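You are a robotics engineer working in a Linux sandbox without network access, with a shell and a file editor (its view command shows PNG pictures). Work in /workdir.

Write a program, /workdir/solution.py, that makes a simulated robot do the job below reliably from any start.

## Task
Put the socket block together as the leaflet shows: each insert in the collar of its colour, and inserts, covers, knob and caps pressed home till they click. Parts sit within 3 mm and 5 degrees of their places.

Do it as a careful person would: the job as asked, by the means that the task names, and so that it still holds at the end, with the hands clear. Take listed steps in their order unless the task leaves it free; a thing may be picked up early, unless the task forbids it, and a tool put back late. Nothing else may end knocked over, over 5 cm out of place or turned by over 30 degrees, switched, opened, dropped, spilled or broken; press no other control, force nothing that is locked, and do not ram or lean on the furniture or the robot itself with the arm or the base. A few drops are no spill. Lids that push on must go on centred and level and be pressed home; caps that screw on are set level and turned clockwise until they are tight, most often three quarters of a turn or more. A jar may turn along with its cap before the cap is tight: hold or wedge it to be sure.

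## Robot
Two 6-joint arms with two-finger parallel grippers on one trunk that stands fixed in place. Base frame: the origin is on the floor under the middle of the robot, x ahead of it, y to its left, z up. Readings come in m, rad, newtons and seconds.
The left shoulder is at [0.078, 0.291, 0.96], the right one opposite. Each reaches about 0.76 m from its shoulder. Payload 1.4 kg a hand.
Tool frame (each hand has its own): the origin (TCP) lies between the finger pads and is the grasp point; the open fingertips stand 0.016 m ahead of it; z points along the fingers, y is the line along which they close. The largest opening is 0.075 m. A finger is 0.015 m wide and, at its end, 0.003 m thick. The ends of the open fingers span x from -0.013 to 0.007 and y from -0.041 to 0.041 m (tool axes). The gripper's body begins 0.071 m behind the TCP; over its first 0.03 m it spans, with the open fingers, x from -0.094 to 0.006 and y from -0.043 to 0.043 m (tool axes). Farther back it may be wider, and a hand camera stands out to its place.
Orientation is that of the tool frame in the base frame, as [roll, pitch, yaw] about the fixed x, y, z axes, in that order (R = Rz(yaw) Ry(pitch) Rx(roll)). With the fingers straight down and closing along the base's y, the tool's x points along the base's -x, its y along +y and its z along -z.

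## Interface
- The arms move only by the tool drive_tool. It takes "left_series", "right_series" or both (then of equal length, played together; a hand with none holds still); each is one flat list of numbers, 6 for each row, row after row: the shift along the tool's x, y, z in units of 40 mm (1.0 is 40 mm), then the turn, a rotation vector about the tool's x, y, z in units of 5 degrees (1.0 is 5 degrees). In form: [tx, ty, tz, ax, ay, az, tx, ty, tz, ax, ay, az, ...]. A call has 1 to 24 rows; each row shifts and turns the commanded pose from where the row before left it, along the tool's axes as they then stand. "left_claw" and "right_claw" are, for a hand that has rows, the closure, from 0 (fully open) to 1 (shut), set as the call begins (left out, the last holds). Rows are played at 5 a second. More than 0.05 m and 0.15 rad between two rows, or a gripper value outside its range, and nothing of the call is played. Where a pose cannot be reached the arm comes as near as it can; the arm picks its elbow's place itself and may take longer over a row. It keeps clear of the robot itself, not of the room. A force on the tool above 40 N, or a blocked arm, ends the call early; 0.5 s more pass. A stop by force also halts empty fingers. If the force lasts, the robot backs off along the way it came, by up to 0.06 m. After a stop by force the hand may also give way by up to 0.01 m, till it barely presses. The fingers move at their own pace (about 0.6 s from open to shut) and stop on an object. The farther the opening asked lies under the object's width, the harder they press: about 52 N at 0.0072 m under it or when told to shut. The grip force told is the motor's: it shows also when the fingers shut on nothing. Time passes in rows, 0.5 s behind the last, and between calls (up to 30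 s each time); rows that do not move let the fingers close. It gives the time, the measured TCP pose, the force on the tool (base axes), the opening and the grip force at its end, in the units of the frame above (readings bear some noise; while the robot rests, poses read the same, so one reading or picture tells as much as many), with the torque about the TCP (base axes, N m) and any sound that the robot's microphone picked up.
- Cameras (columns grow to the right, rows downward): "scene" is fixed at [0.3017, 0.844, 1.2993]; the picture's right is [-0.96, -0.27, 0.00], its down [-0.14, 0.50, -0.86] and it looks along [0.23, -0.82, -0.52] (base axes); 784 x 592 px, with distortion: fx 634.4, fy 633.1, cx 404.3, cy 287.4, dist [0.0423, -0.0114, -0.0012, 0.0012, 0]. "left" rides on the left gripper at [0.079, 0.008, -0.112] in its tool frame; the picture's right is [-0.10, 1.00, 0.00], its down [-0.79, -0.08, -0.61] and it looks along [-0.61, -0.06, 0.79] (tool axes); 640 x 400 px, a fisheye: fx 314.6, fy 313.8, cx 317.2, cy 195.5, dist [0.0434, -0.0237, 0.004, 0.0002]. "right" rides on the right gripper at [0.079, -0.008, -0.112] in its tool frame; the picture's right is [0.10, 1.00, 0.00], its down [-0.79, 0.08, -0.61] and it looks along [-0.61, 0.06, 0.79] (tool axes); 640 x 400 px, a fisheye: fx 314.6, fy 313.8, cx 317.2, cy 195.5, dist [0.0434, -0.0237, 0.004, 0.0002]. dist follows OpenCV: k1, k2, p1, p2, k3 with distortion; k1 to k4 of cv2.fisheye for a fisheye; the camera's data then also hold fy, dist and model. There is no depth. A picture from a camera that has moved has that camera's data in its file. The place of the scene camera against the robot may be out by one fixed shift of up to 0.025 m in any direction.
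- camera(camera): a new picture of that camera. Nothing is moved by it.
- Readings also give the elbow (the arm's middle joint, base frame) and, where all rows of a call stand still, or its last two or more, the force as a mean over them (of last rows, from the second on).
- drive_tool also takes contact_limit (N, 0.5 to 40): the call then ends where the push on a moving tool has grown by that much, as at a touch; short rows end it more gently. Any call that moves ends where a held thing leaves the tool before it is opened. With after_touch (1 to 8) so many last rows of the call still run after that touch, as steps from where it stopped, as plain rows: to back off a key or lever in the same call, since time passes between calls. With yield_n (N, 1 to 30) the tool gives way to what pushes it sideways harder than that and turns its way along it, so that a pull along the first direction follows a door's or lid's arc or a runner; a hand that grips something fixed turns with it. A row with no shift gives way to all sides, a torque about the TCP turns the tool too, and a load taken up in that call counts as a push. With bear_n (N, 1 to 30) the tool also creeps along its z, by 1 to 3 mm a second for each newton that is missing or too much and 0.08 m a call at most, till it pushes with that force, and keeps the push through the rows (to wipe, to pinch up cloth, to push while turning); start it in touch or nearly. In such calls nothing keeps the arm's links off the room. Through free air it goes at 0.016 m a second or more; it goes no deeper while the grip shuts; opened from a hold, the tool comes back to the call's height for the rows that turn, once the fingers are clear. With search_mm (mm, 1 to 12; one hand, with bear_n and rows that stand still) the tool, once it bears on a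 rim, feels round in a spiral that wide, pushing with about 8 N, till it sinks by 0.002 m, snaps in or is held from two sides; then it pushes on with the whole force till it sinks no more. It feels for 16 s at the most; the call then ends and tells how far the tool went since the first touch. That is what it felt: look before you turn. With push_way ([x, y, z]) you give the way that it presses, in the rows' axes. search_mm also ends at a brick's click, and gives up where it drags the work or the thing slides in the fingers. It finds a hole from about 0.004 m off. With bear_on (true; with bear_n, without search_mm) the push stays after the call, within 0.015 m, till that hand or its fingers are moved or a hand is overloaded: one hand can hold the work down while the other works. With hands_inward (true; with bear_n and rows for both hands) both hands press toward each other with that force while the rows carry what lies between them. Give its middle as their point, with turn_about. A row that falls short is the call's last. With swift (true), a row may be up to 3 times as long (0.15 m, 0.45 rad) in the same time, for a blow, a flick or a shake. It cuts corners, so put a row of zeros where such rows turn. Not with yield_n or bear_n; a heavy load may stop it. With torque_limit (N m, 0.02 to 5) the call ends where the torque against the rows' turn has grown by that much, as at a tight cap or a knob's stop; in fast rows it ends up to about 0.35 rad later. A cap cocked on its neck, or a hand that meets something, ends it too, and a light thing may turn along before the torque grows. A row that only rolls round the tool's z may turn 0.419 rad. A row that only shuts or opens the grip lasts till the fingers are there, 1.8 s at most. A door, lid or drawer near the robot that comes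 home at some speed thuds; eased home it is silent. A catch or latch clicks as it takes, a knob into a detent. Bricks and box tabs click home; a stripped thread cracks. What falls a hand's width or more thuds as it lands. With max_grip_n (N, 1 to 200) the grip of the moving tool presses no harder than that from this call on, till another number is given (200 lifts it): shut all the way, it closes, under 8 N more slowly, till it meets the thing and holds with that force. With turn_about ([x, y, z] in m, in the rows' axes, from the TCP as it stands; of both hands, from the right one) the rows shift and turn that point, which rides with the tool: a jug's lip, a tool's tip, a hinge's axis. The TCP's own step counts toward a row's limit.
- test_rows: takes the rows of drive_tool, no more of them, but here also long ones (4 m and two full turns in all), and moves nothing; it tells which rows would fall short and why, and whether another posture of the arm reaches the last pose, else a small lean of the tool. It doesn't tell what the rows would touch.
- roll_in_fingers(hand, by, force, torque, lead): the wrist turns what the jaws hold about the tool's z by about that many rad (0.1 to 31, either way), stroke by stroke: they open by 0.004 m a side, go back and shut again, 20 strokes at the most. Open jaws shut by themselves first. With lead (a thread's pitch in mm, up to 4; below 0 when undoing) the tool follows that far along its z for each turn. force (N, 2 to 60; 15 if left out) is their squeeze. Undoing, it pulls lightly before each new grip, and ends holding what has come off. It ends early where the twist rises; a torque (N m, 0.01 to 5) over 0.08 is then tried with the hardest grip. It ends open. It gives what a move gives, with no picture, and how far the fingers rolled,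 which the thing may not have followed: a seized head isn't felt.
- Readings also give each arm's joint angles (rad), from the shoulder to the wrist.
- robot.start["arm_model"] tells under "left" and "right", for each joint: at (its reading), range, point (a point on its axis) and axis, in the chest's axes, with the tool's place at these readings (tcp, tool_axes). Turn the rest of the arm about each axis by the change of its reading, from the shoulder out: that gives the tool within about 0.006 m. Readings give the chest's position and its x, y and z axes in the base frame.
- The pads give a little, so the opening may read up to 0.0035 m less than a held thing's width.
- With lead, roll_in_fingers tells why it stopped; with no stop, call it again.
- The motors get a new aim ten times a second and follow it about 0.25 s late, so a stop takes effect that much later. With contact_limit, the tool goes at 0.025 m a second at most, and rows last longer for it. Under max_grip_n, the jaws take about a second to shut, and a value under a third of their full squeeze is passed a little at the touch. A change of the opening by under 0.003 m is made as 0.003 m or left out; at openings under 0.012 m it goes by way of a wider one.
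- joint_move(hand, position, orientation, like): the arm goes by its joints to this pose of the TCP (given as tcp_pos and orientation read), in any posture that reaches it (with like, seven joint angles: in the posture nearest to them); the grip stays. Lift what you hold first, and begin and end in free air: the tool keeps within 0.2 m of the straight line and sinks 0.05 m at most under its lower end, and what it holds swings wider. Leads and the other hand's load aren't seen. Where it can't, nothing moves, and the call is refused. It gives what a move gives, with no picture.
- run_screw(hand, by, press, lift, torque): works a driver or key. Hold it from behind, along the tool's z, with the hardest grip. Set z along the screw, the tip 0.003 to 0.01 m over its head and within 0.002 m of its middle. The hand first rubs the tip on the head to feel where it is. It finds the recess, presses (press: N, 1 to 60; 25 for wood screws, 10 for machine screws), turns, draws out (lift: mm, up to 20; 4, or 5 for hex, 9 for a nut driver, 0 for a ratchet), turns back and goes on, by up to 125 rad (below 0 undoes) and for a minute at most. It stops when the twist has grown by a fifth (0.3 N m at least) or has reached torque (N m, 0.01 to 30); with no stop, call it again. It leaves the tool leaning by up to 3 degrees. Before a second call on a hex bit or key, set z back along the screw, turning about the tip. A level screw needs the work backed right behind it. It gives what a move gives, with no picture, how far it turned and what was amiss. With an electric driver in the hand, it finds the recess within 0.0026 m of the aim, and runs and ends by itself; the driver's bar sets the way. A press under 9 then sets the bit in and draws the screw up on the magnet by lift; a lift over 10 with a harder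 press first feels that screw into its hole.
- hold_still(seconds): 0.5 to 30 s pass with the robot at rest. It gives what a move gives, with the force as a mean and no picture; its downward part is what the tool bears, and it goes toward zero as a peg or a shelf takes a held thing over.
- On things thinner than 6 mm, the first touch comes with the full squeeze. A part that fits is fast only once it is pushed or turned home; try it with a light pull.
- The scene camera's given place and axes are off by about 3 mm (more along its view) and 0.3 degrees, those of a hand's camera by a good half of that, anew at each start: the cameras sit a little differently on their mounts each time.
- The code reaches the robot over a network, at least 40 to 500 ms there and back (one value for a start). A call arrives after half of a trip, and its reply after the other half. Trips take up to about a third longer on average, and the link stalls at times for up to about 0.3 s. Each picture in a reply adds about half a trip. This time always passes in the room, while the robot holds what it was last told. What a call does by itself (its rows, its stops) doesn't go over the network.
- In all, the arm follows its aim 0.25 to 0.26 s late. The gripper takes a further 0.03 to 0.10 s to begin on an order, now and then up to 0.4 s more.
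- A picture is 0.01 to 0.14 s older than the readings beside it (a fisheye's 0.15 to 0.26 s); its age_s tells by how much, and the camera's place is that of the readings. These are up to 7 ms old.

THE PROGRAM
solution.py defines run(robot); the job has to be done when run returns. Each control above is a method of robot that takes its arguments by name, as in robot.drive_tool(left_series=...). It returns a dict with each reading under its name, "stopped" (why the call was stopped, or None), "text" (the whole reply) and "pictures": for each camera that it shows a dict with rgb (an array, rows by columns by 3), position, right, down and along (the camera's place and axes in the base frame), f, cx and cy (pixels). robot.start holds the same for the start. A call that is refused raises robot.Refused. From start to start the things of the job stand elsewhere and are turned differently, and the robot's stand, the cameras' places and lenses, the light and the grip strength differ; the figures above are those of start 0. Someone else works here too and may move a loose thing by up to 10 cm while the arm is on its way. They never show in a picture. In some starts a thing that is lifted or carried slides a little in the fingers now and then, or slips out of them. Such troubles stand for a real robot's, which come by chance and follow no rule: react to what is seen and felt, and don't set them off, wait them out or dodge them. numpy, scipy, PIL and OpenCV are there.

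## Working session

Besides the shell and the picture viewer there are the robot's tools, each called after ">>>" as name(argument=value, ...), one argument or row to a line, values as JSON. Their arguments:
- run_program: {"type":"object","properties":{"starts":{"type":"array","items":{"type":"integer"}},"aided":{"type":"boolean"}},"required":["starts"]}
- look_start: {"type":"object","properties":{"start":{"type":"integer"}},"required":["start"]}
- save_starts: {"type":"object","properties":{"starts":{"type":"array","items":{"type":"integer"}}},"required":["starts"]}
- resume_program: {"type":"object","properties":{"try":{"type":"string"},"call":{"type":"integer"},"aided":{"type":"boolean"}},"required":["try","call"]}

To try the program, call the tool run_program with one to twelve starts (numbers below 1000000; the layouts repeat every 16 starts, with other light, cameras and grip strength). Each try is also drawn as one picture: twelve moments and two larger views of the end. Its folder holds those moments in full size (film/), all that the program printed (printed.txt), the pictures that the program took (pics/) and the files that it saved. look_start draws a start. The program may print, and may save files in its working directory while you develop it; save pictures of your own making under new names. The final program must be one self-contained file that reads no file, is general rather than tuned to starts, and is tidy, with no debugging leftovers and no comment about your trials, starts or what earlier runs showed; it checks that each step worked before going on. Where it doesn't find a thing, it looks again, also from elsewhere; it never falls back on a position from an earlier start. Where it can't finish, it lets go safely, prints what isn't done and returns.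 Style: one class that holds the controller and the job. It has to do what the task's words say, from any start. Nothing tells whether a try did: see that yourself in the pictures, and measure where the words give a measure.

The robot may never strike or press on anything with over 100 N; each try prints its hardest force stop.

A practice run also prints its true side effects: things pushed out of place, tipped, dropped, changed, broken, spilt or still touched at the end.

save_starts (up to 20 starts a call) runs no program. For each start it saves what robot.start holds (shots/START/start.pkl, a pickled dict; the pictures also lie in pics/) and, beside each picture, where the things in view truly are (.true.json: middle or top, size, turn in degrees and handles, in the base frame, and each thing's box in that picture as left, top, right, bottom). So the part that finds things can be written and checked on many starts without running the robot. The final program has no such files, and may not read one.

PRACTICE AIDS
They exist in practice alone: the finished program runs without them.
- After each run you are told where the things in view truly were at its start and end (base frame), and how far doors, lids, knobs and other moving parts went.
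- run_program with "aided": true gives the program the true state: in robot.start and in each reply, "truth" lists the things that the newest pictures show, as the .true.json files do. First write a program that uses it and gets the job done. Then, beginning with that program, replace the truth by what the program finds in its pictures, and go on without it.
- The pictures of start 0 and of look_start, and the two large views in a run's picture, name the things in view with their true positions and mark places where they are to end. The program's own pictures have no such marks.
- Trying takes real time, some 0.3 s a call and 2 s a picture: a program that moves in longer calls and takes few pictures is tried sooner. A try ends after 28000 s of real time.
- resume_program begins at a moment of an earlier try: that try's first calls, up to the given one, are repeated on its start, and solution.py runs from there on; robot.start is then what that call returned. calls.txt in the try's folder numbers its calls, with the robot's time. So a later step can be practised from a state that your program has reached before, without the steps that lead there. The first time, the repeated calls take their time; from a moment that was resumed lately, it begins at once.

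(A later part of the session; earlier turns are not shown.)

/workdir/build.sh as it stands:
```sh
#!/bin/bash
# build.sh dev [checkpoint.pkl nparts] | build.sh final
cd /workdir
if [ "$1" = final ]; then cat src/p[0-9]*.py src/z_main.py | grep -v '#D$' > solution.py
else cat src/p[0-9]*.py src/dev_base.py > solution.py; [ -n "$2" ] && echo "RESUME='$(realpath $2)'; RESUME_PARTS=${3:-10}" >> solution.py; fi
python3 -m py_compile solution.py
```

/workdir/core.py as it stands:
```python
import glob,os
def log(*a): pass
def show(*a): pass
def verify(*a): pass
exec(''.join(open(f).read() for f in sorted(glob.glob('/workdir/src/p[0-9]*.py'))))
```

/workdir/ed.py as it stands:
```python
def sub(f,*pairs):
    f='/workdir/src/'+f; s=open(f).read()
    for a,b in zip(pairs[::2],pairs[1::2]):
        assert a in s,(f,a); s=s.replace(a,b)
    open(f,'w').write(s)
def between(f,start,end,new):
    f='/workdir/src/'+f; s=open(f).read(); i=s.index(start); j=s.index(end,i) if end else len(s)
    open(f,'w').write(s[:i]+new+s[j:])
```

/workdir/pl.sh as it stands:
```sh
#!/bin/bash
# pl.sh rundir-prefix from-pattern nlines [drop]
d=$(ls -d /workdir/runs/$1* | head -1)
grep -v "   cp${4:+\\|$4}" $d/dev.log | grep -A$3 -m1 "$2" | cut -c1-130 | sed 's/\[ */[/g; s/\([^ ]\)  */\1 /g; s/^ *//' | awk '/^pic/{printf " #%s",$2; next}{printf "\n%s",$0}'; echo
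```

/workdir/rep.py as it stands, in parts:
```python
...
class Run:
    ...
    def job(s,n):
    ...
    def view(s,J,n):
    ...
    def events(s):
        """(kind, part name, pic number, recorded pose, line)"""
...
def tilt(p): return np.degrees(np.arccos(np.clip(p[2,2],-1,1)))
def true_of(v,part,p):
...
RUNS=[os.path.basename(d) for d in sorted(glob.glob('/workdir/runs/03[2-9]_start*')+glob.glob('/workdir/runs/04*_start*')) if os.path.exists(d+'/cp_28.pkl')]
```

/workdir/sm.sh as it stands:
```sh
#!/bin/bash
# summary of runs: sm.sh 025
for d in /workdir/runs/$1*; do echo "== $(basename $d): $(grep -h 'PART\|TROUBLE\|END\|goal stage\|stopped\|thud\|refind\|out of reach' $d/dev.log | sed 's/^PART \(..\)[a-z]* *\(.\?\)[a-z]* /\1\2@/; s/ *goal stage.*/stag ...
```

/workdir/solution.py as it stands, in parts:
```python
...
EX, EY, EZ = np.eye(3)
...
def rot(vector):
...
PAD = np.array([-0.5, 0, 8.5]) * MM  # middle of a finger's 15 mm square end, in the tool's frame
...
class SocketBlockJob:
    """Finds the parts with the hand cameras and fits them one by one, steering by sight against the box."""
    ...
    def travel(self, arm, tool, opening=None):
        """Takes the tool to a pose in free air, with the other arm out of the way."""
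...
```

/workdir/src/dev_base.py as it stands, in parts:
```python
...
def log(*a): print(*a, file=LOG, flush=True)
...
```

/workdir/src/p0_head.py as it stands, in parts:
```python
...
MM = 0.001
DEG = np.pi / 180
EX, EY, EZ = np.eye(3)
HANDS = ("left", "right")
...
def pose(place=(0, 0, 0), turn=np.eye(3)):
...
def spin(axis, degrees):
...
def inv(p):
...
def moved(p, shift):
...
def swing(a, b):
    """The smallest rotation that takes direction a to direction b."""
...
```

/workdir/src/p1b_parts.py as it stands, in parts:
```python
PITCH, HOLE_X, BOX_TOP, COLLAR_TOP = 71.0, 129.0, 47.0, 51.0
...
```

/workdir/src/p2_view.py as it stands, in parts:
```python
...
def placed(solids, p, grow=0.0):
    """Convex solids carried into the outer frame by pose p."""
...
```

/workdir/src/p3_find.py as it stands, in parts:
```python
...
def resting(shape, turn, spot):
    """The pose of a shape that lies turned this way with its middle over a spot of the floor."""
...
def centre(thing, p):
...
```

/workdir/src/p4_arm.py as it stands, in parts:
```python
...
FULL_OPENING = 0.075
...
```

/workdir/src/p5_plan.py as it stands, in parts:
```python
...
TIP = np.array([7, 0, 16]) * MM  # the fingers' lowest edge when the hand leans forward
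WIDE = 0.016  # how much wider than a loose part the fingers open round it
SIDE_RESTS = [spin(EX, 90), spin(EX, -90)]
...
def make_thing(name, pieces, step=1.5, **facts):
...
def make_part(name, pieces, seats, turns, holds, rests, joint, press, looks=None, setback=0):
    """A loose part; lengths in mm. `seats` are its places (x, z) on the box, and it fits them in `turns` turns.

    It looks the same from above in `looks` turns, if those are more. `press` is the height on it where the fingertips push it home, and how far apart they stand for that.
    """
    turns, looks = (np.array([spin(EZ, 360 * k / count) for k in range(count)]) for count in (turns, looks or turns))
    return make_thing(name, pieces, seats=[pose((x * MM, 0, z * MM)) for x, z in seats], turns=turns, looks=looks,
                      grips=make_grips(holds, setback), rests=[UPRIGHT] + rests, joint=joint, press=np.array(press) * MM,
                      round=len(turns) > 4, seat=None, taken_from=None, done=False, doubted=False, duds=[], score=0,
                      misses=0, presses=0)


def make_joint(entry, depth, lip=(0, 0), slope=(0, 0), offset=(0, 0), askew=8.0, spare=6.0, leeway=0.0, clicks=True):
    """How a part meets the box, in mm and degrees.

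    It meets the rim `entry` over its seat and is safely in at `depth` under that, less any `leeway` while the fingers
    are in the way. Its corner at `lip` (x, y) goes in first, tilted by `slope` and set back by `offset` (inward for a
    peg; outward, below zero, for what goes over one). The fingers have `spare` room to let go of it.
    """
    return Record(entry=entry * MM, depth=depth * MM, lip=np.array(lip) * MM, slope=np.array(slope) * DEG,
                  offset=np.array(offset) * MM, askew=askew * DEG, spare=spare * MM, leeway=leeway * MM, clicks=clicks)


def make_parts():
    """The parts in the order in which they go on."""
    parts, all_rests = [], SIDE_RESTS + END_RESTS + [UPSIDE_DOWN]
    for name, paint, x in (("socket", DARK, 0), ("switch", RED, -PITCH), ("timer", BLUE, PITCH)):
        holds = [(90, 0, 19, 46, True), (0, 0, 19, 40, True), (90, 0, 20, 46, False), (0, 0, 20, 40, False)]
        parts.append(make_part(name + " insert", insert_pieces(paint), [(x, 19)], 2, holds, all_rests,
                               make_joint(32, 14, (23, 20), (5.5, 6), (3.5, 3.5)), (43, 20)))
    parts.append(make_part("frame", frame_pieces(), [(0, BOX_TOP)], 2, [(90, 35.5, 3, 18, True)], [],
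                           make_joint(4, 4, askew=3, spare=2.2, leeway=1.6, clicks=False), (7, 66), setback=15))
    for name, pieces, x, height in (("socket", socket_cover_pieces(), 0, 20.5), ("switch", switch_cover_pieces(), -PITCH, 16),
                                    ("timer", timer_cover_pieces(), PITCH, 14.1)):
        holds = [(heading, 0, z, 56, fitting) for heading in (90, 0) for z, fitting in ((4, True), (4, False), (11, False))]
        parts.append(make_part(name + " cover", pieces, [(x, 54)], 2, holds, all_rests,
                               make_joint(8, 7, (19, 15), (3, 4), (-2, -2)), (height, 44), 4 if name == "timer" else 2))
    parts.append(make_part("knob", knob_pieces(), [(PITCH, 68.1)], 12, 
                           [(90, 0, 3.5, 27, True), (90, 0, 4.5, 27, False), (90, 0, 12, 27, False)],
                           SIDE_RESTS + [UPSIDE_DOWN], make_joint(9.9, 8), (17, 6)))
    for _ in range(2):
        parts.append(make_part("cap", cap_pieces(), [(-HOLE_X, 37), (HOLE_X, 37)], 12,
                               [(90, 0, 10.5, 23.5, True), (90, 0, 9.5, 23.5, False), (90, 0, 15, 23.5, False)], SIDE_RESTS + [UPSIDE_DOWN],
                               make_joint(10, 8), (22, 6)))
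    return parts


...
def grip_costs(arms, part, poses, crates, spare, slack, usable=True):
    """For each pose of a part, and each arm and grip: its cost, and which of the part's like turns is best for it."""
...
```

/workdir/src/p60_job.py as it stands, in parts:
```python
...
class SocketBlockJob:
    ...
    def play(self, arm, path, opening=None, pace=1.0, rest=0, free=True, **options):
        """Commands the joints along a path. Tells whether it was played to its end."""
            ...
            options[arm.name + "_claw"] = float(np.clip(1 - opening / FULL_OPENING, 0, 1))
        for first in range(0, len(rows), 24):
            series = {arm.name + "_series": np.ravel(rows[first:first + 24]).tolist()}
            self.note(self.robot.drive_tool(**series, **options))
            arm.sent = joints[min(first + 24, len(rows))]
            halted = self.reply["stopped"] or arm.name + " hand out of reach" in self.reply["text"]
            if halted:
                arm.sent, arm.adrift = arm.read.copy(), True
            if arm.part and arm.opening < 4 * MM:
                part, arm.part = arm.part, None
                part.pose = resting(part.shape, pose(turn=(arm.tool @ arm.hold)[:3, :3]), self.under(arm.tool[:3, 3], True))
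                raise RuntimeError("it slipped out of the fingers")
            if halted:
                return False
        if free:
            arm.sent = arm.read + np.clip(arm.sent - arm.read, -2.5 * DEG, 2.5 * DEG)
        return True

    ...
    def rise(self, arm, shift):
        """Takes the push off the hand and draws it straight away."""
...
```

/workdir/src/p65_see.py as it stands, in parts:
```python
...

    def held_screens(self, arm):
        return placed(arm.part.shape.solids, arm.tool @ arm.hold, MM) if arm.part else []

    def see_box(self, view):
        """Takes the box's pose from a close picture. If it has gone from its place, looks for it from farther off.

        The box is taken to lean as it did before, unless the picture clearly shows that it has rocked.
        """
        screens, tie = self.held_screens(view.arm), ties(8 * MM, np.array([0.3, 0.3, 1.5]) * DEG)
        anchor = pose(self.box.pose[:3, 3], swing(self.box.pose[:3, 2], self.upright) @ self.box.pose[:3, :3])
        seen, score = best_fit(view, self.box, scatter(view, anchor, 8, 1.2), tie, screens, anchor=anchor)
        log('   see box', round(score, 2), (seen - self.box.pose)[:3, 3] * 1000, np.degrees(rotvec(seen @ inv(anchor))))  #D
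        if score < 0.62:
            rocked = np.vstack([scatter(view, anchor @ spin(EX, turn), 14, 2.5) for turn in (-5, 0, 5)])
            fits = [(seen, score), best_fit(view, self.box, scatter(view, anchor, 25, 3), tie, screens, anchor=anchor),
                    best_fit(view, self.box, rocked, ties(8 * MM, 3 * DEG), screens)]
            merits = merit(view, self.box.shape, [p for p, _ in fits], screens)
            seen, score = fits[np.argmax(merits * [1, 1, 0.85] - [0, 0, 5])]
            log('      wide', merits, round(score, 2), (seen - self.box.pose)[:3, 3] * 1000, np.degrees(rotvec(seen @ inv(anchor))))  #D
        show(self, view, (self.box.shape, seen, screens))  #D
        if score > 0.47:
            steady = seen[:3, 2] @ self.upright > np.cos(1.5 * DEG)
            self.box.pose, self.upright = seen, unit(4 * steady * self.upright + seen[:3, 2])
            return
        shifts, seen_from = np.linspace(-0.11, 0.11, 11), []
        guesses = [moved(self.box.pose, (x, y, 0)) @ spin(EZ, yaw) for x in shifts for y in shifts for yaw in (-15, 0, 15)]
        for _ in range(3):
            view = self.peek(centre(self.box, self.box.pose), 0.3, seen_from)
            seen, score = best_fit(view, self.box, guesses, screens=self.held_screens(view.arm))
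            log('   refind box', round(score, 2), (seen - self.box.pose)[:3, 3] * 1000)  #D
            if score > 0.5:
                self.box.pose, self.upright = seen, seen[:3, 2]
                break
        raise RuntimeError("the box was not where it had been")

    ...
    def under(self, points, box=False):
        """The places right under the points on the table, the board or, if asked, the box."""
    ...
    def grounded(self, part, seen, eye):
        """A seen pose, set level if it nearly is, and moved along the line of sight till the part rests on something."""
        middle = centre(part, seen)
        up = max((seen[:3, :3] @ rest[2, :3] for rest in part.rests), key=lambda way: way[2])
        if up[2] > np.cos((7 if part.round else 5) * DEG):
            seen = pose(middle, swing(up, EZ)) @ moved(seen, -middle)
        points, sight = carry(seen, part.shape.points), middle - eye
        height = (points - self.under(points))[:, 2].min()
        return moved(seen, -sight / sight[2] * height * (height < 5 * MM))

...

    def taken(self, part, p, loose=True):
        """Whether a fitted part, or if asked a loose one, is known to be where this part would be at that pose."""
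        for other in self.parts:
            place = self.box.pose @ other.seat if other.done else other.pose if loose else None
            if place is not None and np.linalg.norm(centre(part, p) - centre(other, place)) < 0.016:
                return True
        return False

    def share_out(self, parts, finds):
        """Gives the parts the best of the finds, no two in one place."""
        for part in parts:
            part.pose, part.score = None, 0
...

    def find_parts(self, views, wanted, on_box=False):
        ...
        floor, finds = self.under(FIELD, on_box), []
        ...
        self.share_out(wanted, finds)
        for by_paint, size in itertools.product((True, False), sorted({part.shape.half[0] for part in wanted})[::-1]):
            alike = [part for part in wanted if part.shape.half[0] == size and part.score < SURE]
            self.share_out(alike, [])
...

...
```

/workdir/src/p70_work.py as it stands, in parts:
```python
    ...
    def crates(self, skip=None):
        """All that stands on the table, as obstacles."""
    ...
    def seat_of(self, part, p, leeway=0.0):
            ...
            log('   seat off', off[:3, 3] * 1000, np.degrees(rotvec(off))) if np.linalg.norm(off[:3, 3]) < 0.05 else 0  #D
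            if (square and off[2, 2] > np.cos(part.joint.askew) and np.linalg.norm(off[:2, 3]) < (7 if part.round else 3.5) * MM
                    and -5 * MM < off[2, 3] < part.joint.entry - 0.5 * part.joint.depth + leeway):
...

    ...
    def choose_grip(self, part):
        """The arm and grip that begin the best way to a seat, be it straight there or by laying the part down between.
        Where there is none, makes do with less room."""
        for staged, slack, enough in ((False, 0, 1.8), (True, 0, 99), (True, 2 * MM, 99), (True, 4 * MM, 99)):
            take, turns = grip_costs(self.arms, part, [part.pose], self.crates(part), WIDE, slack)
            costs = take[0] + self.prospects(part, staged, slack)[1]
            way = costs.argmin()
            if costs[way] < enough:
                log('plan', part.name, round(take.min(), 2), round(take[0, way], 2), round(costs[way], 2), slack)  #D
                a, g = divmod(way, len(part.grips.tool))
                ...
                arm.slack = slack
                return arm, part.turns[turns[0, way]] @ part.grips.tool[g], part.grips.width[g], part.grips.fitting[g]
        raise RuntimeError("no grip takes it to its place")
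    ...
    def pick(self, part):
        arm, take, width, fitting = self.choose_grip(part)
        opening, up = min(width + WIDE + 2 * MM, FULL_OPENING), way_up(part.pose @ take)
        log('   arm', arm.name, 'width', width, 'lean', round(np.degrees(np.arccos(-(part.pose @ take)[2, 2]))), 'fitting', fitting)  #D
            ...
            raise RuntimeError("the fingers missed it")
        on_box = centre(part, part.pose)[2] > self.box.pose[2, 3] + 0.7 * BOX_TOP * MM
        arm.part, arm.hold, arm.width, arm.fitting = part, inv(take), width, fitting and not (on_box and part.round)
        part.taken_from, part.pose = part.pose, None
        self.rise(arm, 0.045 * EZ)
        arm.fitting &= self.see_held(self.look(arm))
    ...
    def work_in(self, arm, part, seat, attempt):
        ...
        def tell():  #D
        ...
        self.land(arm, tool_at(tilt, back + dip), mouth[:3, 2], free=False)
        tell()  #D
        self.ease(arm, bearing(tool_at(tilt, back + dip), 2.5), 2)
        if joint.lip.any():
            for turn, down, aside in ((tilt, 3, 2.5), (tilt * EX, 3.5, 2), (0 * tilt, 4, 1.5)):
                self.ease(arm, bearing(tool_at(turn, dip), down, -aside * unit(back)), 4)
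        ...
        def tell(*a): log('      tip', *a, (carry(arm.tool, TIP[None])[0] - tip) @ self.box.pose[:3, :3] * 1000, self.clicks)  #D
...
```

```bash
cd /workdir && grep -B7 -A3 "pop" runs/037_start49/dev.log | grep -v "truth\|pic\|cp" | cut -c1-130; for n in 51 56 58; do echo == $n; grep -B9 -A4 "pop" runs/037_start$n/dev.log | grep -v "truth\|pic\|cp" | cut -c1-130; done
```

```text
      at [-2.8 -0.2 -3.9] [-0.1  0.7  0.3]
   see box 0.86 [-0.2  2.1 -1.7] [-0.2 -0.0  0.1]
   see held 0.85 [ 0.1  0.0 -0.3] [ 0.2  0.1 -0.0]
   seat off [-0.7 -0.5  2.0] [0.2 0.5 0.0]
   call 160 ['heard: pop, pop']
   press left 18 0.26
   see box 0.51 [-0.8 -1.0  2.1] [ 0.0 -0.2  0.3]
== 51
      wide [ 77.0 180.8 407.3] 0.73 [-0.4  5.2 -5.5] [ 0.5 -4.5  0.4]
   see held 0.76 [-0.0  0.0  0.1] [-0.0  0.0  0.0]
   see box 0.71 [ 2.8 -2.0  3.1] [ 0.2 -0.1 -0.1]
      at [1.5 1.8 3.2] [-3.9  3.0  0.1]
      at [-4.3 -0.2 -7.3] [-0.5  1.0  0.5]
   call 329 ['heard: pop']
      at [-1.5 -0.4 -7.4] [-0.1  0.2  0.4]
   see box 0.74 [-2.2  1.2 -0.7] [ 0.1 -0.2  0.1]
   see held 0.77 [-0.1  0.1  0.1] [ 0.0 -0.0 -0.0]
== 56
   see box 0.74 [-1.9  6.2 -1.7] [ 0.1 -0.1  0.2]
   see held 0.74 [ 0.2  0.0 -0.3] [-0.0  0.2 -0.1]
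   see box 0.74 [ 0.4  0.5 -0.3] [ 0.1 -0.1 -0.1]
      at [1.7 1.8 0.2] [-3.8  3.0  0.2]
      at [-1.3 -0.0 -7.9] [-0.5  0.6  0.3]
   call 259 ['heard: pop']
      at [-0.4 -0.3 -8.0] [-0.2  0.0  0.1]
   see box 0.79 [-1.1  0.2 -0.7] [0.2 0.1 0.2]
   see held 0.76 [-0.2  0.0  0.3] [ 0.0 -0.0 -0.0]
== 58
   see box 0.74 [-1.8  8.9  1.2] [ 0.4 -0.0 -0.1]
   see held 0.63 [ 0.2 -0.0 -0.1] [-0.1 -0.0  0.0]
   see box 0.73 [-0.1  0.3  0.3] [ 0.3 -0.0 -0.1]
      at [ 2.7  2.7 -0.9] [-3.9  3.0 -0.1]
      at [-1.2  1.3 -8.7] [-0.1  0.5  0.0]
   call 273 ['heard: pop']
      at [-0.1  1.5 -8.6] [-0.1 -0.1  0.0]
   see box 0.75 [-1.3 -0.3 -0.6] [0.3 0.1 0.1]
   see held 0.64 [ 0.1  0.0 -0.3] [-0.0 -0.2 -0.1]
```

```bash
cd /workdir && cat > st1.py <<'E'
import re,glob,sys,numpy as np,collections
D=collections.defaultdict(list)
for d in sorted(sum([glob.glob(f'runs/{a}_start*') for a in sys.argv[2:]],[])):
    L=open(d+'/dev.log').read().split('\n'); at=[]; part=None
    for i,l in enumerate(L):
        t=l.strip(); nums=lambda t:[float(x) for x in re.findall(r'-?\d+\.\d+',t)]
        if t.startswith('PART'): part=t[5:].rsplit(' ',1)[0]
        if t.startswith('at '): at.append(nums(t))
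        if t.startswith('seat off') and len(at)>=2:
            nxt=next(x.strip() for x in L[i+1:] if not x.strip().startswith(('cp','call','pic','truth','seat off')))
            D[part.split()[-1]].append((d[-2:],at[-2][2] if len(at)>2 else 99,at[-1][2],nums(t),nxt.startswith('press'))); at=[]
for k in sys.argv[1].split(','):
    print(k)
    if k=='frame':
        for x in D[k]: print('  ',x)
    else: print(' '.join(f"{a:.0f}>{b:.0f}{'' if ok else '!'}" for _,a,b,o,ok in sorted(D[k],key=lambda x:x[1])))
E
python3 st1.py frame,cover,knob,cap 032 033 037
```

```text
frame
   ('t1', -0.2, -1.0, [1.1, 1.7, 4.9, 1.0, 0.1, 0.3], False)
   ('t1', 0.5, -0.7, [2.4, 0.3, 4.9, 1.1, 0.2, -0.0], False)
   ('t1', -0.2, -1.6, [2.2, 0.0, 4.8, 0.6, 0.1, -0.0], False)
   ('t1', 0.1, -0.2, [2.6, 0.4, 4.9, 1.0, 0.1, -0.6], False)
   ('t1', -3.4, -4.1, [-0.3, -0.3, 1.3, 0.4, 0.4, -0.0], True)
   ('11', -0.3, -5.7, [-0.5, -0.4, 0.6, 0.2, -0.1, -0.1], True)
   ('t3', -0.6, -6.2, [-1.0, -1.5, 1.1, -0.7, 0.1, -0.1], True)
   ('t4', -0.3, -1.0, [-3.7, 3.8, 4.4, -0.4, -0.1, 0.3], False)
   ('t4', -0.0, -2.2, [-0.5, 0.2, 2.3, 0.3, 0.2, 0.2], True)
   ('32', 0.1, -4.3, [-0.8, -0.7, 1.3, -0.1, -0.0, 0.2], True)
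   ('34', -3.1, -3.1, [-0.6, -0.5, 1.8, 0.5, 0.3, -0.0], True)
   ('37', -3.2, -3.3, [-0.4, 0.2, 1.0, 0.1, 0.4, -0.2], True)
   ('41', -4.4, -4.8, [-0.6, -0.3, 1.0, 0.1, 0.4, -0.0], True)
   ('42', -0.4, -3.3, [-0.3, -0.0, 1.9, -0.1, 0.1, -0.1], True)
   ('44', -3.0, -3.6, [-0.1, 0.1, 1.7, 0.0, 0.2, -0.1], True)
   ('45', -0.2, -0.8, [-1.2, 3.2, 4.5, 0.8, -0.0, 0.1], False)
   ('45', -0.2, -3.4, [-0.5, 0.0, 1.6, 0.3, 0.2, -0.3], True)
   ('47', -1.0, -4.8, [-0.9, -0.6, 1.0, -0.3, 0.1, 0.1], True)
   ('48', -0.2, -4.4, [-0.5, -0.7, 0.9, -0.3, -0.0, 0.1], True)
   ('49', -0.6, -3.9, [-0.7, -0.5, 2.0, 0.2, 0.5, 0.0], True)
   ('50', -0.6, -5.3, [-0.2, -0.5, 1.1, 0.2, 0.0, -0.1], True)
   ('51', -2.0, -7.6, [-0.7, -0.4, 1.1, -1.5, 0.8, 0.6], True)
   ('52', -0.7, -3.4, [-0.5, -0.3, 1.5, -0.3, 0.3, 0.0], True)
   ('53', -2.9, -3.4, [-0.2, 0.3, 1.1, -0.0, 0.3, -0.1], True)
   ('54', -0.6, -2.6, [-0.3, -0.2, 2.6, -0.1, 0.2, 0.1], True)
   ('55', 1.5, -0.7, [-0.4, 2.9, 3.1, -2.0, 0.0, -0.5], True)
   ('56', -0.1, -3.6, [-0.7, -0.5, 1.6, 0.0, 0.4, 0.2], True)
   ('57', -3.8, -4.7, [-0.6, -0.4, 0.9, -0.2, 0.3, -0.0], True)
   ('58', -1.1, -1.1, [-3.6, 5.9, 4.4, 0.4, -0.0, 0.5], False)
   ('58', -0.6, -0.7, [2.5, 1.7, 4.2, 0.0, 0.0, -0.8], False)
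   ('58', -0.4, -2.1, [0.1, -0.1, 2.6, -0.2, 0.1, 0.4], True)
   ('59', -0.7, -4.7, [-0.5, -1.6, 1.2, -0.2, -0.1, 0.0], True)
cover
-9>-9 -8>-8 -8>-8 -8>-8 -8>-8 -8>-8 -8>-8 -8>-8 -8>-8! -8>-8 -8>-8 -8>-8 -8>-8 -8>-8 -8>-7 -8>-8 -8>-8 -8>-8 -8>-7 -8>-7 -8>-7 -8>-8 -8>-8 -7>-7 -7>-8 -7>-8 -7>-8 -7>-7 -7>-8 -7>-7 -7>-7 -7>-7 -7>-7 -7>-7 -7>-8 -7>-7 -7>-7 -7>-7 -7>-7 -7>-7 -7>-7 -7>-7 -7>-7 -7>-7 -7>-7 -7>-7 -7>-7 -7>-7 -7>-7 -7>-6 -6>-7 -6>-7 -6>-6 -6>-6 -6>-6 -5>-4! -5>-4 -4>-4 -4>-4! -4>-4! -3>-8 -2>-9 -2>-2! -2>-8 -2>-8 -2>-3! -2>-3! -2>-2! -2>-2! -2>-2! -2>-7 -2>-1! -2>-1! -2>-7 -1>-2! -1>-1! -1>-1! -1>-1! -1>-0! -1>-1! -1>-1! -1>-1! -1>-7 -1>-7 -0>-7 -0>-1! -0>-0! -0>-2! 0>-1!
knob
-9>-10 -8>-9 -6>-8 -6>-9 -6>-9 -5>-9 -5>-12 -5>-10 -5>-9 -5>-9 -5>-8 -4>-10 -4>-9 -4>-8 -4>-8 -4>-10 -3>-8 -3>-8 -3>-9 -2>-9 -1>-8 -1>-1! -0>-0!
cap
-8>-12 -7>-10 -6>-10 -6>-8 -5>-10 -5>-9 -5>-9 -5>-10 -4>-10 -4>-9 -4>-9 -4>-9 -4>-10 -4>-10 -4>-10 -4>-10 -4>-9 -4>-10 -4>-9 -4>-12 -4>-10 -4>-9 -3>-9 -3>-11 -3>-10 -3>-8 -2>-8 -2>-11 -2>-3! -2>-10 -2>-10 -2>-4! -2>-2! -2>-10 -2>-5 -2>-10 -2>-4! -2>-10 -2>-7 -2>-10 -1>-8 -1>-10 -1>-9 -1>-9 -1>-10 -1>-1! -0>-9 0>0! 2>2! 9>8! 11>11
```

```bash
cd /workdir && cat > /tmp/e.py <<'E'
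from ed import *
sub('p60_job.py','''            if arm.part and arm.opening < 4 * MM:
                part, arm.part = arm.part, None
                part.pose = resting(part.shape, pose(turn=(arm.tool @ arm.hold)[:3, :3]), self.under(arm.tool[:3, 3], True))
''','''            if arm.part and arm.opening < 0.45 * arm.width:
                part, arm.part = arm.part, None
                part.pose = resting(part.shape, pose(turn=(arm.tool @ arm.hold)[:3, :3]), self.under(arm.tool[:3, 3], True))
                part.doubted = True
                self.play(arm, [], opening=arm.opening + 0.012, rest=2)
                self.rise(arm, 0.03 * EZ)
''')
sub('p65_see.py','''            seen = pose(middle, swing(up, EZ)) @ moved(seen, -middle)
''','''            seen = pose(middle, swing(up, EZ)) @ moved(seen, -middle)
        if part.round and abs(seen[2, 2]) < 0.999:
            seen = seen @ spin(EZ, np.arctan2(-seen[2, 0], seen[2, 1]) / DEG)
''',
'''"""A seen pose, set level if it nearly is, and moved along the line of sight till the part rests on something."""''',
'''"""A seen pose, set level if it nearly is, and moved along the line of sight till the part rests on something.

        A round part is taken to be turned so that one of its grips closes level.
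        """''',
'''    def held_screens(self, arm):
        return placed(arm.part.shape.solids, arm.tool @ arm.hold, MM) if arm.part else []
''','''    def on_box(self, part):
        return part.pose is not None and (inv(self.box.pose) @ part.pose @ np.r_[part.shape.middle, 1])[2] > 0.7 * BOX_TOP * MM

    def box_hiders(self, arm):
        """The solids of the part in this hand, and of those that lie loose on the box."""
        hiders = [(part, part.pose) for part in self.parts if self.on_box(part)]
        hiders += [(arm.part, arm.tool @ arm.hold)] if arm.part else []
        return [planes for part, p in hiders for planes in placed(part.shape.solids, p, MM)]
''',
'self.held_screens(view.arm)','self.box_hiders(view.arm)',
'''            seen, score = fits[np.argmax(merits * [1, 1, 0.85] - [0, 0, 5])]''',
'''            seen, score = fits[np.argmax(merits * [1, 1, 0.85 * (fits[2][1] > 0.53)] - [0, 0, 5])]''',
'''        guesses = [moved(self.box.pose, (x, y, 0)) @ spin(EZ, yaw) for x in shifts for y in shifts for yaw in (-15, 0, 15)]
''','''        level = pose(anchor[:3, 3], swing(anchor[:3, 2], EZ) @ anchor[:3, :3])
        guesses = [moved(level, (x, y, 0)) @ spin(EZ, yaw) for x in shifts for y in shifts for yaw in (-15, 0, 15)]
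''')
sub('p70_work.py',
'''        on_box = centre(part, part.pose)[2] > self.box.pose[2, 3] + 0.7 * BOX_TOP * MM
        arm.part, arm.hold, arm.width, arm.fitting = part, inv(take), width, fitting and not (on_box and part.round)
        part.taken_from, part.pose = part.pose, None
''','''        on_box = self.on_box(part)
        arm.part, arm.hold, arm.width, arm.fitting = part, inv(take), width, fitting and not (on_box and part.round)
        part.taken_from, part.pose = part.taken_from if on_box else part.pose, None
''',
'''        for staged, slack, enough in ((False, 0, 1.8), (True, 0, 99), (True, 2 * MM, 99), (True, 4 * MM, 99)):
            take, turns = grip_costs(self.arms, part, [part.pose], self.crates(part), WIDE, slack)
''','''        for staged, spare, slack in [(False, WIDE, 0), (True, WIDE, 0)] + [(True, NARROW, k * MM) for k in (0, 2, 4)]:
            take, turns = grip_costs(self.arms, part, [part.pose], self.crates(part), spare, slack)
''','if costs[way] < enough:','if costs[way] < (99 if staged else 1.8):',
'round(costs[way], 2), slack)','round(costs[way], 2), spare, slack)',
'''                return arm, part.turns[turns[0, way]] @ part.grips.tool[g], part.grips.width[g], part.grips.fitting[g]''',
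'''                return arm, part.turns[turns[0, way]] @ part.grips.tool[g], part.grips.width[g], part.grips.fitting[g], spare''',
'arm, take, width, fitting = self.choose_grip(part)','arm, take, width, fitting, spare = self.choose_grip(part)',
'min(width + WIDE + 2 * MM, FULL_OPENING)','min(width + 1.12 * spare, FULL_OPENING)',
'''        tell()  #D
        sizes =''','''        tell()  #D
        if not attempt and (inv(mouth) @ arm.tool @ arm.hold)[2, 3] < 1.5 * MM - joint.entry:
            return
        sizes =''',
'''np.linalg.norm(off[:2, 3]) < (7 if part.round else 3.5) * MM''','''np.linalg.norm(off[:2, 3]) < part.joint.aside''')
sub('p5_plan.py','WIDE = 0.016  # how much wider than a loose part the fingers open round it','WIDE, NARROW = 0.016, 0.006  # how much wider than a loose part the fingers open round it, and where room is short',
'askew=8.0, spare=6.0','aside=3.5, askew=8.0, spare=6.0','askew=askew * DEG, spare','aside=aside * MM, askew=askew * DEG, spare',
'make_joint(4, 4, askew=3, spare=2.2, leeway=1.6','make_joint(4, 4, aside=2.2, askew=3, spare=2.2, leeway=1.3','make_joint(9.9, 8)','make_joint(9.9, 8, aside=7)','make_joint(10, 8)','make_joint(10, 8, aside=7)')
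E
PYTHONPATH=. python3 /tmp/e.py; grep -h "wide \[" runs/03[237]_start{3,11,51,59}/dev.log 2>/dev/null | awk '{print}' | grep -v "\[ *-\?0\.[0-9] *-\?0\.[0-9] *-\?[01]\.[0-9]\]$" | cut -c1-110; ./build.sh dev runs/037_start55/cp_162.pkl 1
```

```text
      wide [160.4 179.4 391.1] 0.8 [-1.7  0.8 -1.0] [-0.0 -3.1  0.1]
      wide [198.2 200.3 400.4] 0.77 [1.1 0.3 2.1] [-0.1  2.8 -0.0]
      wide [122.0  83.8 383.0] 0.79 [ 2.3  3.1 -2.0] [ 0.5 -5.2  0.1]
      wide [103.6 103.4 378.5] 0.78 [-0.7 -4.5  1.6] [-0.6  5.1 -0.3]
      wide [223.5 222.9 321.2] 0.74 [-1.4 -0.1 -1.9] [-0.3 -2.7  0.0]
      wide [207.4 223.7 347.8] 0.65 [1.5 0.4 3.2] [-0.0  2.4  0.0]
      wide [ 77.0 180.8 407.3] 0.73 [-0.4  5.2 -5.5] [ 0.5 -4.5  0.4]
      wide [ 67.1  32.4 345.3] 0.62 [1.3 2.0 1.2] [0.0 4.6 0.0]
      wide [ 46.6  50.5 123.0] 0.74 [ 0.3  2.5 -1.0] [-0.7 -2.7  0.1]
```

```bash
cd /workdir && cat > /tmp/e.py <<'E'
from ed import *
sub('p70_work.py','''        part.taken_from, part.pose = part.taken_from if on_box else part.pose, None
''','''        part.taken_from, part.pose = part.taken_from if on_box and part.taken_from is not None else part.pose, None
''')
E
PYTHONPATH=. python3 /tmp/e.py; ./build.sh dev runs/037_start55/cp_162.pkl 1
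```

```text
(no output)
```

>>> resume_program(
  try="037_start55",
  call=162,
  aided=true,
)

```text
start 55: the program crashed; ended at 1038 s after 265 calls; force stops 0; side effects: none; picture: runs/038_start55/film.png
truly, at the start (base frame, m): wall box middle [0.525, 0.043, 0.777], turned -94.0 degrees; cover frame middle [0.48, 0.271, 0.765], turned -4.0 degrees; switch insert middle [0.444, 0.15, 0.773], turned -94.0 degrees; socket insert middle [0.456, -0.216, 0.767], turned 55.0 degrees; timer insert middle [0.341, -0.127, 0.773], turned 92.0 degrees; switch cover middle [0.354, 0.072, 0.76], turned -94.0 degrees; socket cover middle [0.312, 0.216, 0.76], turned -31.0 degrees; timer cover middle [0.33, -0.031, 0.764], turned -165.0 degrees; timer knob middle [0.328, -0.197, 0.748], turned -120.0 degrees; blanking cap middle [0.437, -0.032, 0.763], turned -4.0 degrees; blanking cap middle [0.396, -0.081, 0.763], turned 22.0 degrees; brown parts board middle [0.452, 0.064, 0.751], turned -94.0 degrees
truly, at the end (base frame, m): wall box middle [0.524, 0.043, 0.777], turned -94.0 degrees; cover frame middle [0.528, 0.043, 0.805], turned -95.0 degrees; switch insert middle [0.53, 0.114, 0.792], turned -94.0 degrees; socket insert middle [0.524, 0.043, 0.793], turned 86.0 degrees; timer insert middle [0.519, -0.028, 0.793], turned 86.0 degrees; switch cover middle [0.354, 0.072, 0.76], turned -94.0 degrees; socket cover middle [0.311, 0.216, 0.76], turned -31.0 degrees; timer cover middle [0.33, -0.031, 0.764], turned -165.0 degrees; timer knob middle [0.328, -0.197, 0.748], turned -120.0 degrees; blanking cap middle [0.437, -0.032, 0.763], turned -4.0 degrees; blanking cap middle [0.396, -0.081, 0.763], turned 22.0 degrees; tart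 middle [0.516, 0.483, 0.754], turned 147.0 degrees; tart middle [0.516, 0.566, 0.754], turned 90.0 degrees; tart middle [0.6, 0.483, 0.754], turned -99.0 degrees; pizza box left front ear middle [0.481, 0.714, 0.741], turned to -0.0 degrees (shut 90.0, open 0.0); baking tray middle [0.6, 0.524, 0.744], turned 90.0 degrees
truly, parts that move: pizza box left front ear turns from 90 (shut) to 0 (open) degrees: -0 at the start, -0 to -0 on the way, -0 at the end
Traceback (most recent call last):
  File "solution.py", line 1789, in run
    for p in [p for p in J.parts if not p.done][:RESUME_PARTS]: J.put_on(p)
                                                                ~~~~~~~~^^^
  File "solution.py", line 1695, in put_on
    self.advance(part)
    ~~~~~~~~~~~~^^^^^^
  File "solution.py", line 1685, in advance
    self.locate(part)
    ~~~~~~~~~~~^^^^^^
  File "solution.py", line 1347, in locate
    raise LookupError("it is nowhere to be seen")
LookupError: it is nowhere to be seen
```

```bash
cd /workdir && ./pl.sh 038_start55 "PART" 80 'land\|truth' | cut -c1-130
```

```text
PART frame 162
see box 0.78 [0.6 2.0 -0.1] [-0.2 -0.1 -0.1] #164
sits 0.55 [-0.1 0.1 3.6] #164
seat off [-0.1 0.1 3.6] [-0.8 0.3 -0.1] #164
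inspect 0.66 [1.1 2.5 -0.9] tilt 3 True
found [('frame', 0.0)]
found [('frame', 0.0)]
see box 0.64 [-1.9 2.6 1.2] [0.0 -0.1 0.3] #171
sits 0.39 [-0.0 -0.1 3.8] #171 #171
inspect 0.55 [-0.9 6.9 -0.4] tilt 3 True
found [('frame', 0.0), ('socket cover', 0.71), ('switch cover', 0.68), ('timer cover', 0.54), ('knob', 0.57), ('cap', 0.55), ('cap
found [('frame', 0.3)]
see box 0.73 [-0.3 1.7 -0.1] [0.4 -0.0 -0.1] #199
sits 0.55 [-0.1 0.0 2.1] #199
seat off [-0.1 0.0 2.1] [0.2 0.3 -0.1] #199
inspect 0.27 [3.7 -7.9 -1.2] tilt 3 False
found [('frame', 0.0), ('socket cover', 0.69), ('switch cover', 0.66), ('timer cover', 0.55), ('knob', 0.66), ('cap', 0.55), ('cap
found [('frame', 0.0)]
see box 0.44 [2.4 -4.0 -3.5] [-0.0 0.1 0.5]
wide [67.2 104.2 78.5] 0.52 [1.8 -6.0 -1.2] [0.0 0.1 0.2] #228
sits 0.29 [-0.1 0.0 2.6] #228 #228
inspect 0.57 [7.0 4.8 -3.4] tilt 3 False
found [('frame', 0.0)]
found [('frame', 0.0)]
see box 0.58 [-0.7 2.5 0.4] [-0.1 -0.0 -0.1]
wide [90.2 89.8 110.1] 0.58 [-0.7 2.5 0.4] [-0.1 -0.0 -0.1] #234
sits 0.39 [-0.0 -0.1 3.5] #234 #234
inspect 0.28 [5.0 -8.3 -4.6] tilt 1 False
TROUBLE no grip takes it to its place 234
see box 0.75 [-0.5 -3.3 -0.3] [-0.3 0.0 -0.3] #236
sits 0.52 [-0.1 0.1 3.7] #236
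seat off [-0.1 0.1 3.7] [-0.8 0.4 -0.1] #236
inspect 0.25 [-3.3 -2.9 5.8] tilt 5 True
plan frame 0.56 0.56 0.84 0.006 0.002
arm left width 0.018000000000000002 lean 40 fitting True
see part 0.58 [-1.0 8.3 -0.4] 4.2
see part 0.75 [5.6 15.1 -4.4] 2.7 #238
TROUBLE it was not where it had been 238
see box 0.72 [1.3 2.2 -0.2] [-0.3 0.0 0.2] #240
sits 0.53 [-0.1 0.1 3.7] #240
seat off [-0.1 0.1 3.7] [-0.7 0.3 -0.2] #240
inspect 0.2 [0.2 -0.1 0.6] tilt 6 True
found [('frame', 0.0)]
found [('frame', 0.0)]
see box 0.69 [-0.5 -2.0 -0.3] [-0.1 -0.2 -0.3] #248
sits 0.48 [0.0 0.0 2.6] #248
seat off [0.0 0.0 2.6] [0.3 0.4 -0.0] #248
inspect 0.17 [4.9 -2.0 -5.1] tilt 3 True
found [('frame', 0.0), ('socket cover', 0.7), ('switch cover', 0.68), ('timer cover', 0.47), ('knob', 0.61), ('cap', 0.56), ('cap'
found [('frame', 0.0)]
see box 0.57 [-2.4 7.9 1.3] [0.1 -0.0 0.6]
wide [116.1 116.3 116.9] 0.57 [-2.4 7.9 1.3] [0.1 -0.0 0.6] #275
sits 0.39 [-0.0 -0.0 4.0] #275 #275
```

```bash
cd /workdir && cat > /tmp/e.py <<'E'
from ed import *
between('p65_see.py','    def taken','    def share_out','''    def taken(self, part, p, loose=True):
        """Whether a fitted part of its size, or if asked any loose one, is where this part would be at that pose."""
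        places = [centre(other, self.box.pose @ other.seat) for other in self.parts if other.done and other.size == part.size]
        places += [centre(other, other.pose) for other in self.parts if loose and other.pose is not None]
        return any(np.linalg.norm(centre(part, p) - place) < 0.016 for place in places)

''')
sub('p65_see.py','sorted({part.shape.half[0] for part in wanted})[::-1]','sorted({part.size for part in wanted}, reverse=True)','if part.shape.half[0] == size and','if part.size == size and')
sub('p5_plan.py','''    return make_thing(name, pieces, seats=''','''    part = make_thing(name, pieces, seats=''','''misses=0, presses=0)
''','''misses=0, presses=0)
    part.size = round(part.shape.half[0] / MM)
    return part
''')
E
PYTHONPATH=. python3 /tmp/e.py; python3 -c "
from core import *
print([(p.name,p.size) for p in make_parts()])"; ./build.sh dev runs/037_start55/cp_162.pkl 1
```

```text
[('socket insert', 23), ('switch insert', 23), ('timer insert', 23), ('frame', 111), ('socket cover', 28), ('switch cover', 28), ('timer cover', 28), ('knob', 14), ('cap', 12), ('cap', 12)]
```

>>> resume_program(
  try="037_start55",
  call=162,
  aided=true,
)

```text
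start 55: the program ran to its end; ended at 330 s after 24 calls; force stops 0; side effects: none; picture: runs/039_start55/film.png
truly, at the start (base frame, m): wall box middle [0.525, 0.043, 0.777], turned -94.0 degrees; cover frame middle [0.48, 0.271, 0.765], turned -4.0 degrees; switch insert middle [0.444, 0.15, 0.773], turned -94.0 degrees; socket insert middle [0.456, -0.216, 0.767], turned 55.0 degrees; timer insert middle [0.341, -0.127, 0.773], turned 92.0 degrees; switch cover middle [0.354, 0.072, 0.76], turned -94.0 degrees; socket cover middle [0.312, 0.216, 0.76], turned -31.0 degrees; timer cover middle [0.33, -0.031, 0.764], turned -165.0 degrees; timer knob middle [0.328, -0.197, 0.748], turned -120.0 degrees; blanking cap middle [0.437, -0.032, 0.763], turned -4.0 degrees; blanking cap middle [0.396, -0.081, 0.763], turned 22.0 degrees; brown parts board middle [0.452, 0.064, 0.751], turned -94.0 degrees
truly, at the end (base frame, m): wall box middle [0.524, 0.043, 0.777], turned -94.0 degrees; cover frame middle [0.524, 0.043, 0.802], turned -94.0 degrees; switch insert middle [0.53, 0.114, 0.792], turned -94.0 degrees; socket insert middle [0.524, 0.043, 0.793], turned 86.0 degrees; timer insert middle [0.519, -0.028, 0.793], turned 86.0 degrees; switch cover middle [0.354, 0.072, 0.76], turned -94.0 degrees; socket cover middle [0.311, 0.216, 0.76], turned -31.0 degrees; timer cover middle [0.33, -0.031, 0.764], turned -165.0 degrees; timer knob middle [0.328, -0.197, 0.748], turned -120.0 degrees; blanking cap middle [0.437, -0.032, 0.763], turned -4.0 degrees; blanking cap middle [0.396, -0.081, 0.763], turned 22.0 degrees; tart middle [0.516, 0.483, 0.754], turned 147.0 degrees; tart middle [0.516, 0.566, 0.754], turned 90.0 degrees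; tart middle [0.6, 0.483, 0.754], turned -99.0 degrees; pizza box left front ear middle [0.481, 0.714, 0.741], turned to -0.0 degrees (shut 90.0, open 0.0); baking tray middle [0.6, 0.524, 0.744], turned 90.0 degrees
truly, parts that move: pizza box left front ear turns from 90 (shut) to 0 (open) degrees: -0 at the start, -0 to -0 on the way, -0 at the end
```

```bash
cd /workdir && ./pl.sh 039_start55 "PART" 70 'truth' | cut -c1-130 | head -60
```

```text
PART frame 162
see box 0.77 [-0.3 1.1 -0.6] [-0.3 0.0 0.1] #164
sits 0.55 [-0.1 0.1 3.6] #164
seat off [-0.1 0.1 3.6] [-0.8 0.3 -0.2] #164
inspect 0.65 [0.3 1.7 -1.4] tilt 3 True
plan frame 0.44 0.44 0.73 0.006 0.0
arm left width 0.018000000000000002 lean 40 fitting True
see part 0.77 [1.8 0.7 -0.7] 2.9 #166
see part 0.77 [-1.5 -2.6 -0.1] 0.3 #168
land [-2.4 0.3 -1.2]
land [0.4 0.5 -0.9]
closed 16.8 18.000000000000004
see held 0.77 [0.4 0.2 0.6] [0.1 0.1 0.0] #173
goal seat 0.27 [527.5 40.6 800.3]
see held 0.77 [0.0 0.1 0.0] [0.1 -0.0 0.1] #175
see box 0.82 [1.0 -2.2 -0.3] [-0.2 -0.2 -0.1] #175
see held 0.81 [-0.0 0.0 0.1] [0.0 0.0 0.0] #177
see box 0.84 [-0.3 0.2 -0.5] [-0.2 -0.2 -0.1] #177
at [0.4 -0.1 -3.2] [0.0 0.1 -0.0]
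at [-0.0 -0.6 -4.4] [0.0 -0.0 -0.1]
see box 0.83 [-0.2 0.2 -0.5] [-0.2 -0.2 -0.1] #180
see held 0.85 [-0.1 0.1 -0.2] [-0.1 0.0 -0.1] #180
seat off [0.0 -0.4 0.3] [-0.0 0.0 0.1]
press left 15 0.14
see box 0.73 [-0.8 -0.4 1.0] [-0.1 -0.0 0.2] #185
sits 0.82 [0.2 -0.0 -0.0] #185
seat off [0.2 -0.0 -0.0] [0.2 -0.1 0.0]
END ['socket cover', 'switch cover', 'timer cover', 'knob', 'cap', 'cap'] 186 329.6
```

```bash
cd /workdir && cat > st2.py <<'E'
# true motion of the held part in the tool frame between consecutive pictures
from rep import *
for name in [r for r in RUNS if r[:3] in sys.argv[1:]]:
    R=Run(name); J=R.job(28); last=None; out=[]
    for k,p,n,P,l in R.events():
        if k=='closed': last=None
        if k!='see held' or not R.S[n].truth: continue
        x=R.S[n]; T=x.extra[0]['tool'][HANDS.index(x.hand)]; part=[q for q in J.parts if q.name==p][0]; t=true_of(x,part,P)
        if t is None: continue
        m=(inv(T)@np.r_[t['centre'],1])[:3]*1000; e=(inv(T)@np.r_[centre(part,P),1])[:3]*1000; sc=float(l.split('see held')[1].split()[0])
        if last is not None and (np.linalg.norm((m-last[0])[[0,2]])>4.5 or abs(t['tilt']-tilt(P))>4 or np.linalg.norm(e-last[1])>2.5): out.append(f"{p}#{n} s{sc} true{(m-last[0]).round(0)} est{(e-last[1]).round(0)} tilt {tilt(P):.0f}:{t['tilt']}")
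        last=m,e
    print(name,*out,sep='\n   ')
E
python3 st2.py 037 | cut -c1-120
```

```text
037_start48
037_start49
   socket insert#41 s0.73 true[ 7. -1.  1.] est[ 0. -0. -0.] tilt 1:1
   frame#151 s0.76 true[ 5.  2. -3.] est[ 0.  0. -0.] tilt 1:1
   socket cover#210 s0.77 true[2. 2. 4.] est[ 0.  0. -0.] tilt 1:1
037_start50
   switch cover#233 s0.51 true[ 3. -0.  5.] est[ 1. -0. -1.] tilt 1:0
   cap#451 s0.46 true[-8.  5.  5.] est[0. 0. 0.] tilt 1:2
037_start51
   cap#415 s0.3 true[ 1. -2.  0.] est[-0.  0. -0.] tilt 5:9
037_start52
037_start53
   cap#353 s0.55 true[-3. -0. -3.] est[ 0. -0.  0.] tilt 1:1
037_start54
   socket cover#188 s0.8 true[1. 1. 2.] est[2. 0. 2.] tilt 0:0
   cap#422 s0.38 true[2. 1. 4.] est[ 1. -0.  0.] tilt 1:1
037_start55
037_start56
   socket insert#40 s0.74 true[-1.  2.  5.] est[ 0.  0. -0.] tilt 1:1
037_start57
   socket insert#41 s0.75 true[ 4. -2. -3.] est[-0.  0. -0.] tilt 1:1
   frame#155 s0.82 true[ 7.  2. -3.] est[-0.  0.  0.] tilt 1:0
   timer cover#295 s0.66 true[ 4. -2. -3.] est[0. 0. 0.] tilt 1:0
   timer cover#337 s0.69 true[ 5.  3. -4.] est[ 1.  0. -1.] tilt 1:1
   cap#546 s0.59 true[ 4.  3. -3.] est[0. 0. 0.] tilt 2:1
037_start58
   socket cover#192 s0.74 true[ 3. -0.  3.] est[ 0.  0. -0.] tilt 1:0
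037_start59
   cap#357 s0.56 true[ 1. -1.  0.] est[ 2. -0. -3.] tilt 7:7
```

```bash
cd /workdir && cat >> src/dev_base.py <<'E'
def inject(drop, slide):
    old=SocketBlockJob.fit_in; state={}
    def fit_in(J, arm, part, seat):
        rng=state.setdefault('rng',np.random.default_rng(int(abs(J.box.pose[0,3])*1e7)))
        if id(part) not in state:
            state[id(part)]=1; u=rng.random()
            if u<drop:
                off=np.r_[rng.uniform(-.025,.025,2),rng.uniform(.025,.045)]; log('INJECT drop',off*1000)
                J.travel(arm,moved(J.box.pose@seat@pose((0,0,part.joint.entry))@inv(arm.hold),off))
                J.play(arm,[],opening=arm.width+.018,rest=3); J.play(arm,[],opening=0,rest=5)
            elif u<drop+slide:
                d=np.array([rng.uniform(-4,4),0,rng.uniform(-6,6)])*MM; a=rng.uniform(-9,9); log('INJECT slide',d*1000,round(a))
                arm.hold=pose(PAD+d,rot(EY*a*DEG))@pose(-PAD)@arm.hold
        old(J,arm,part,seat)
    SocketBlockJob.fit_in=fit_in
E
./build.sh dev; echo "inject(0.3,0.35)" >> solution.py; sed -i 's/PART\\|TROUBLE/PART\\|INJECT\\|TROUBLE/; s/s\/TROUBLE \/!\/;/s\/TROUBLE \/!\/; s\/INJECT \\([a-z]*\\).*\/<\\1>\/; s\/stopped in row [0-9]* (.* hand): \/\/;/; s/cut -c1-70/cut -c1-40/' sm.sh; cat sm.sh | tail -1
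```

```text
for d in /workdir/runs/$1*; do echo "== $(basename $d): $(grep -h 'PART\|INJECT\|TROUBLE\|END\|goal stage\|stopped\|thud\|refind\|out of reach' $d/dev.log | sed 's/^PART \(..\)[a-z]* *\(.\?\)[a-z]* /\1\2@/; s/ *goal stage.*/stage/; s/TROUBLE /!/; s/INJECT \([a-z]*\).*/<\1>/; s/stopped in row [0-9]* (.* hand): //; s/^ *call //' | cut -c1-40 | tr '\n' ' ') $(cat $d/printed.txt 2>/dev/null)"; done
```

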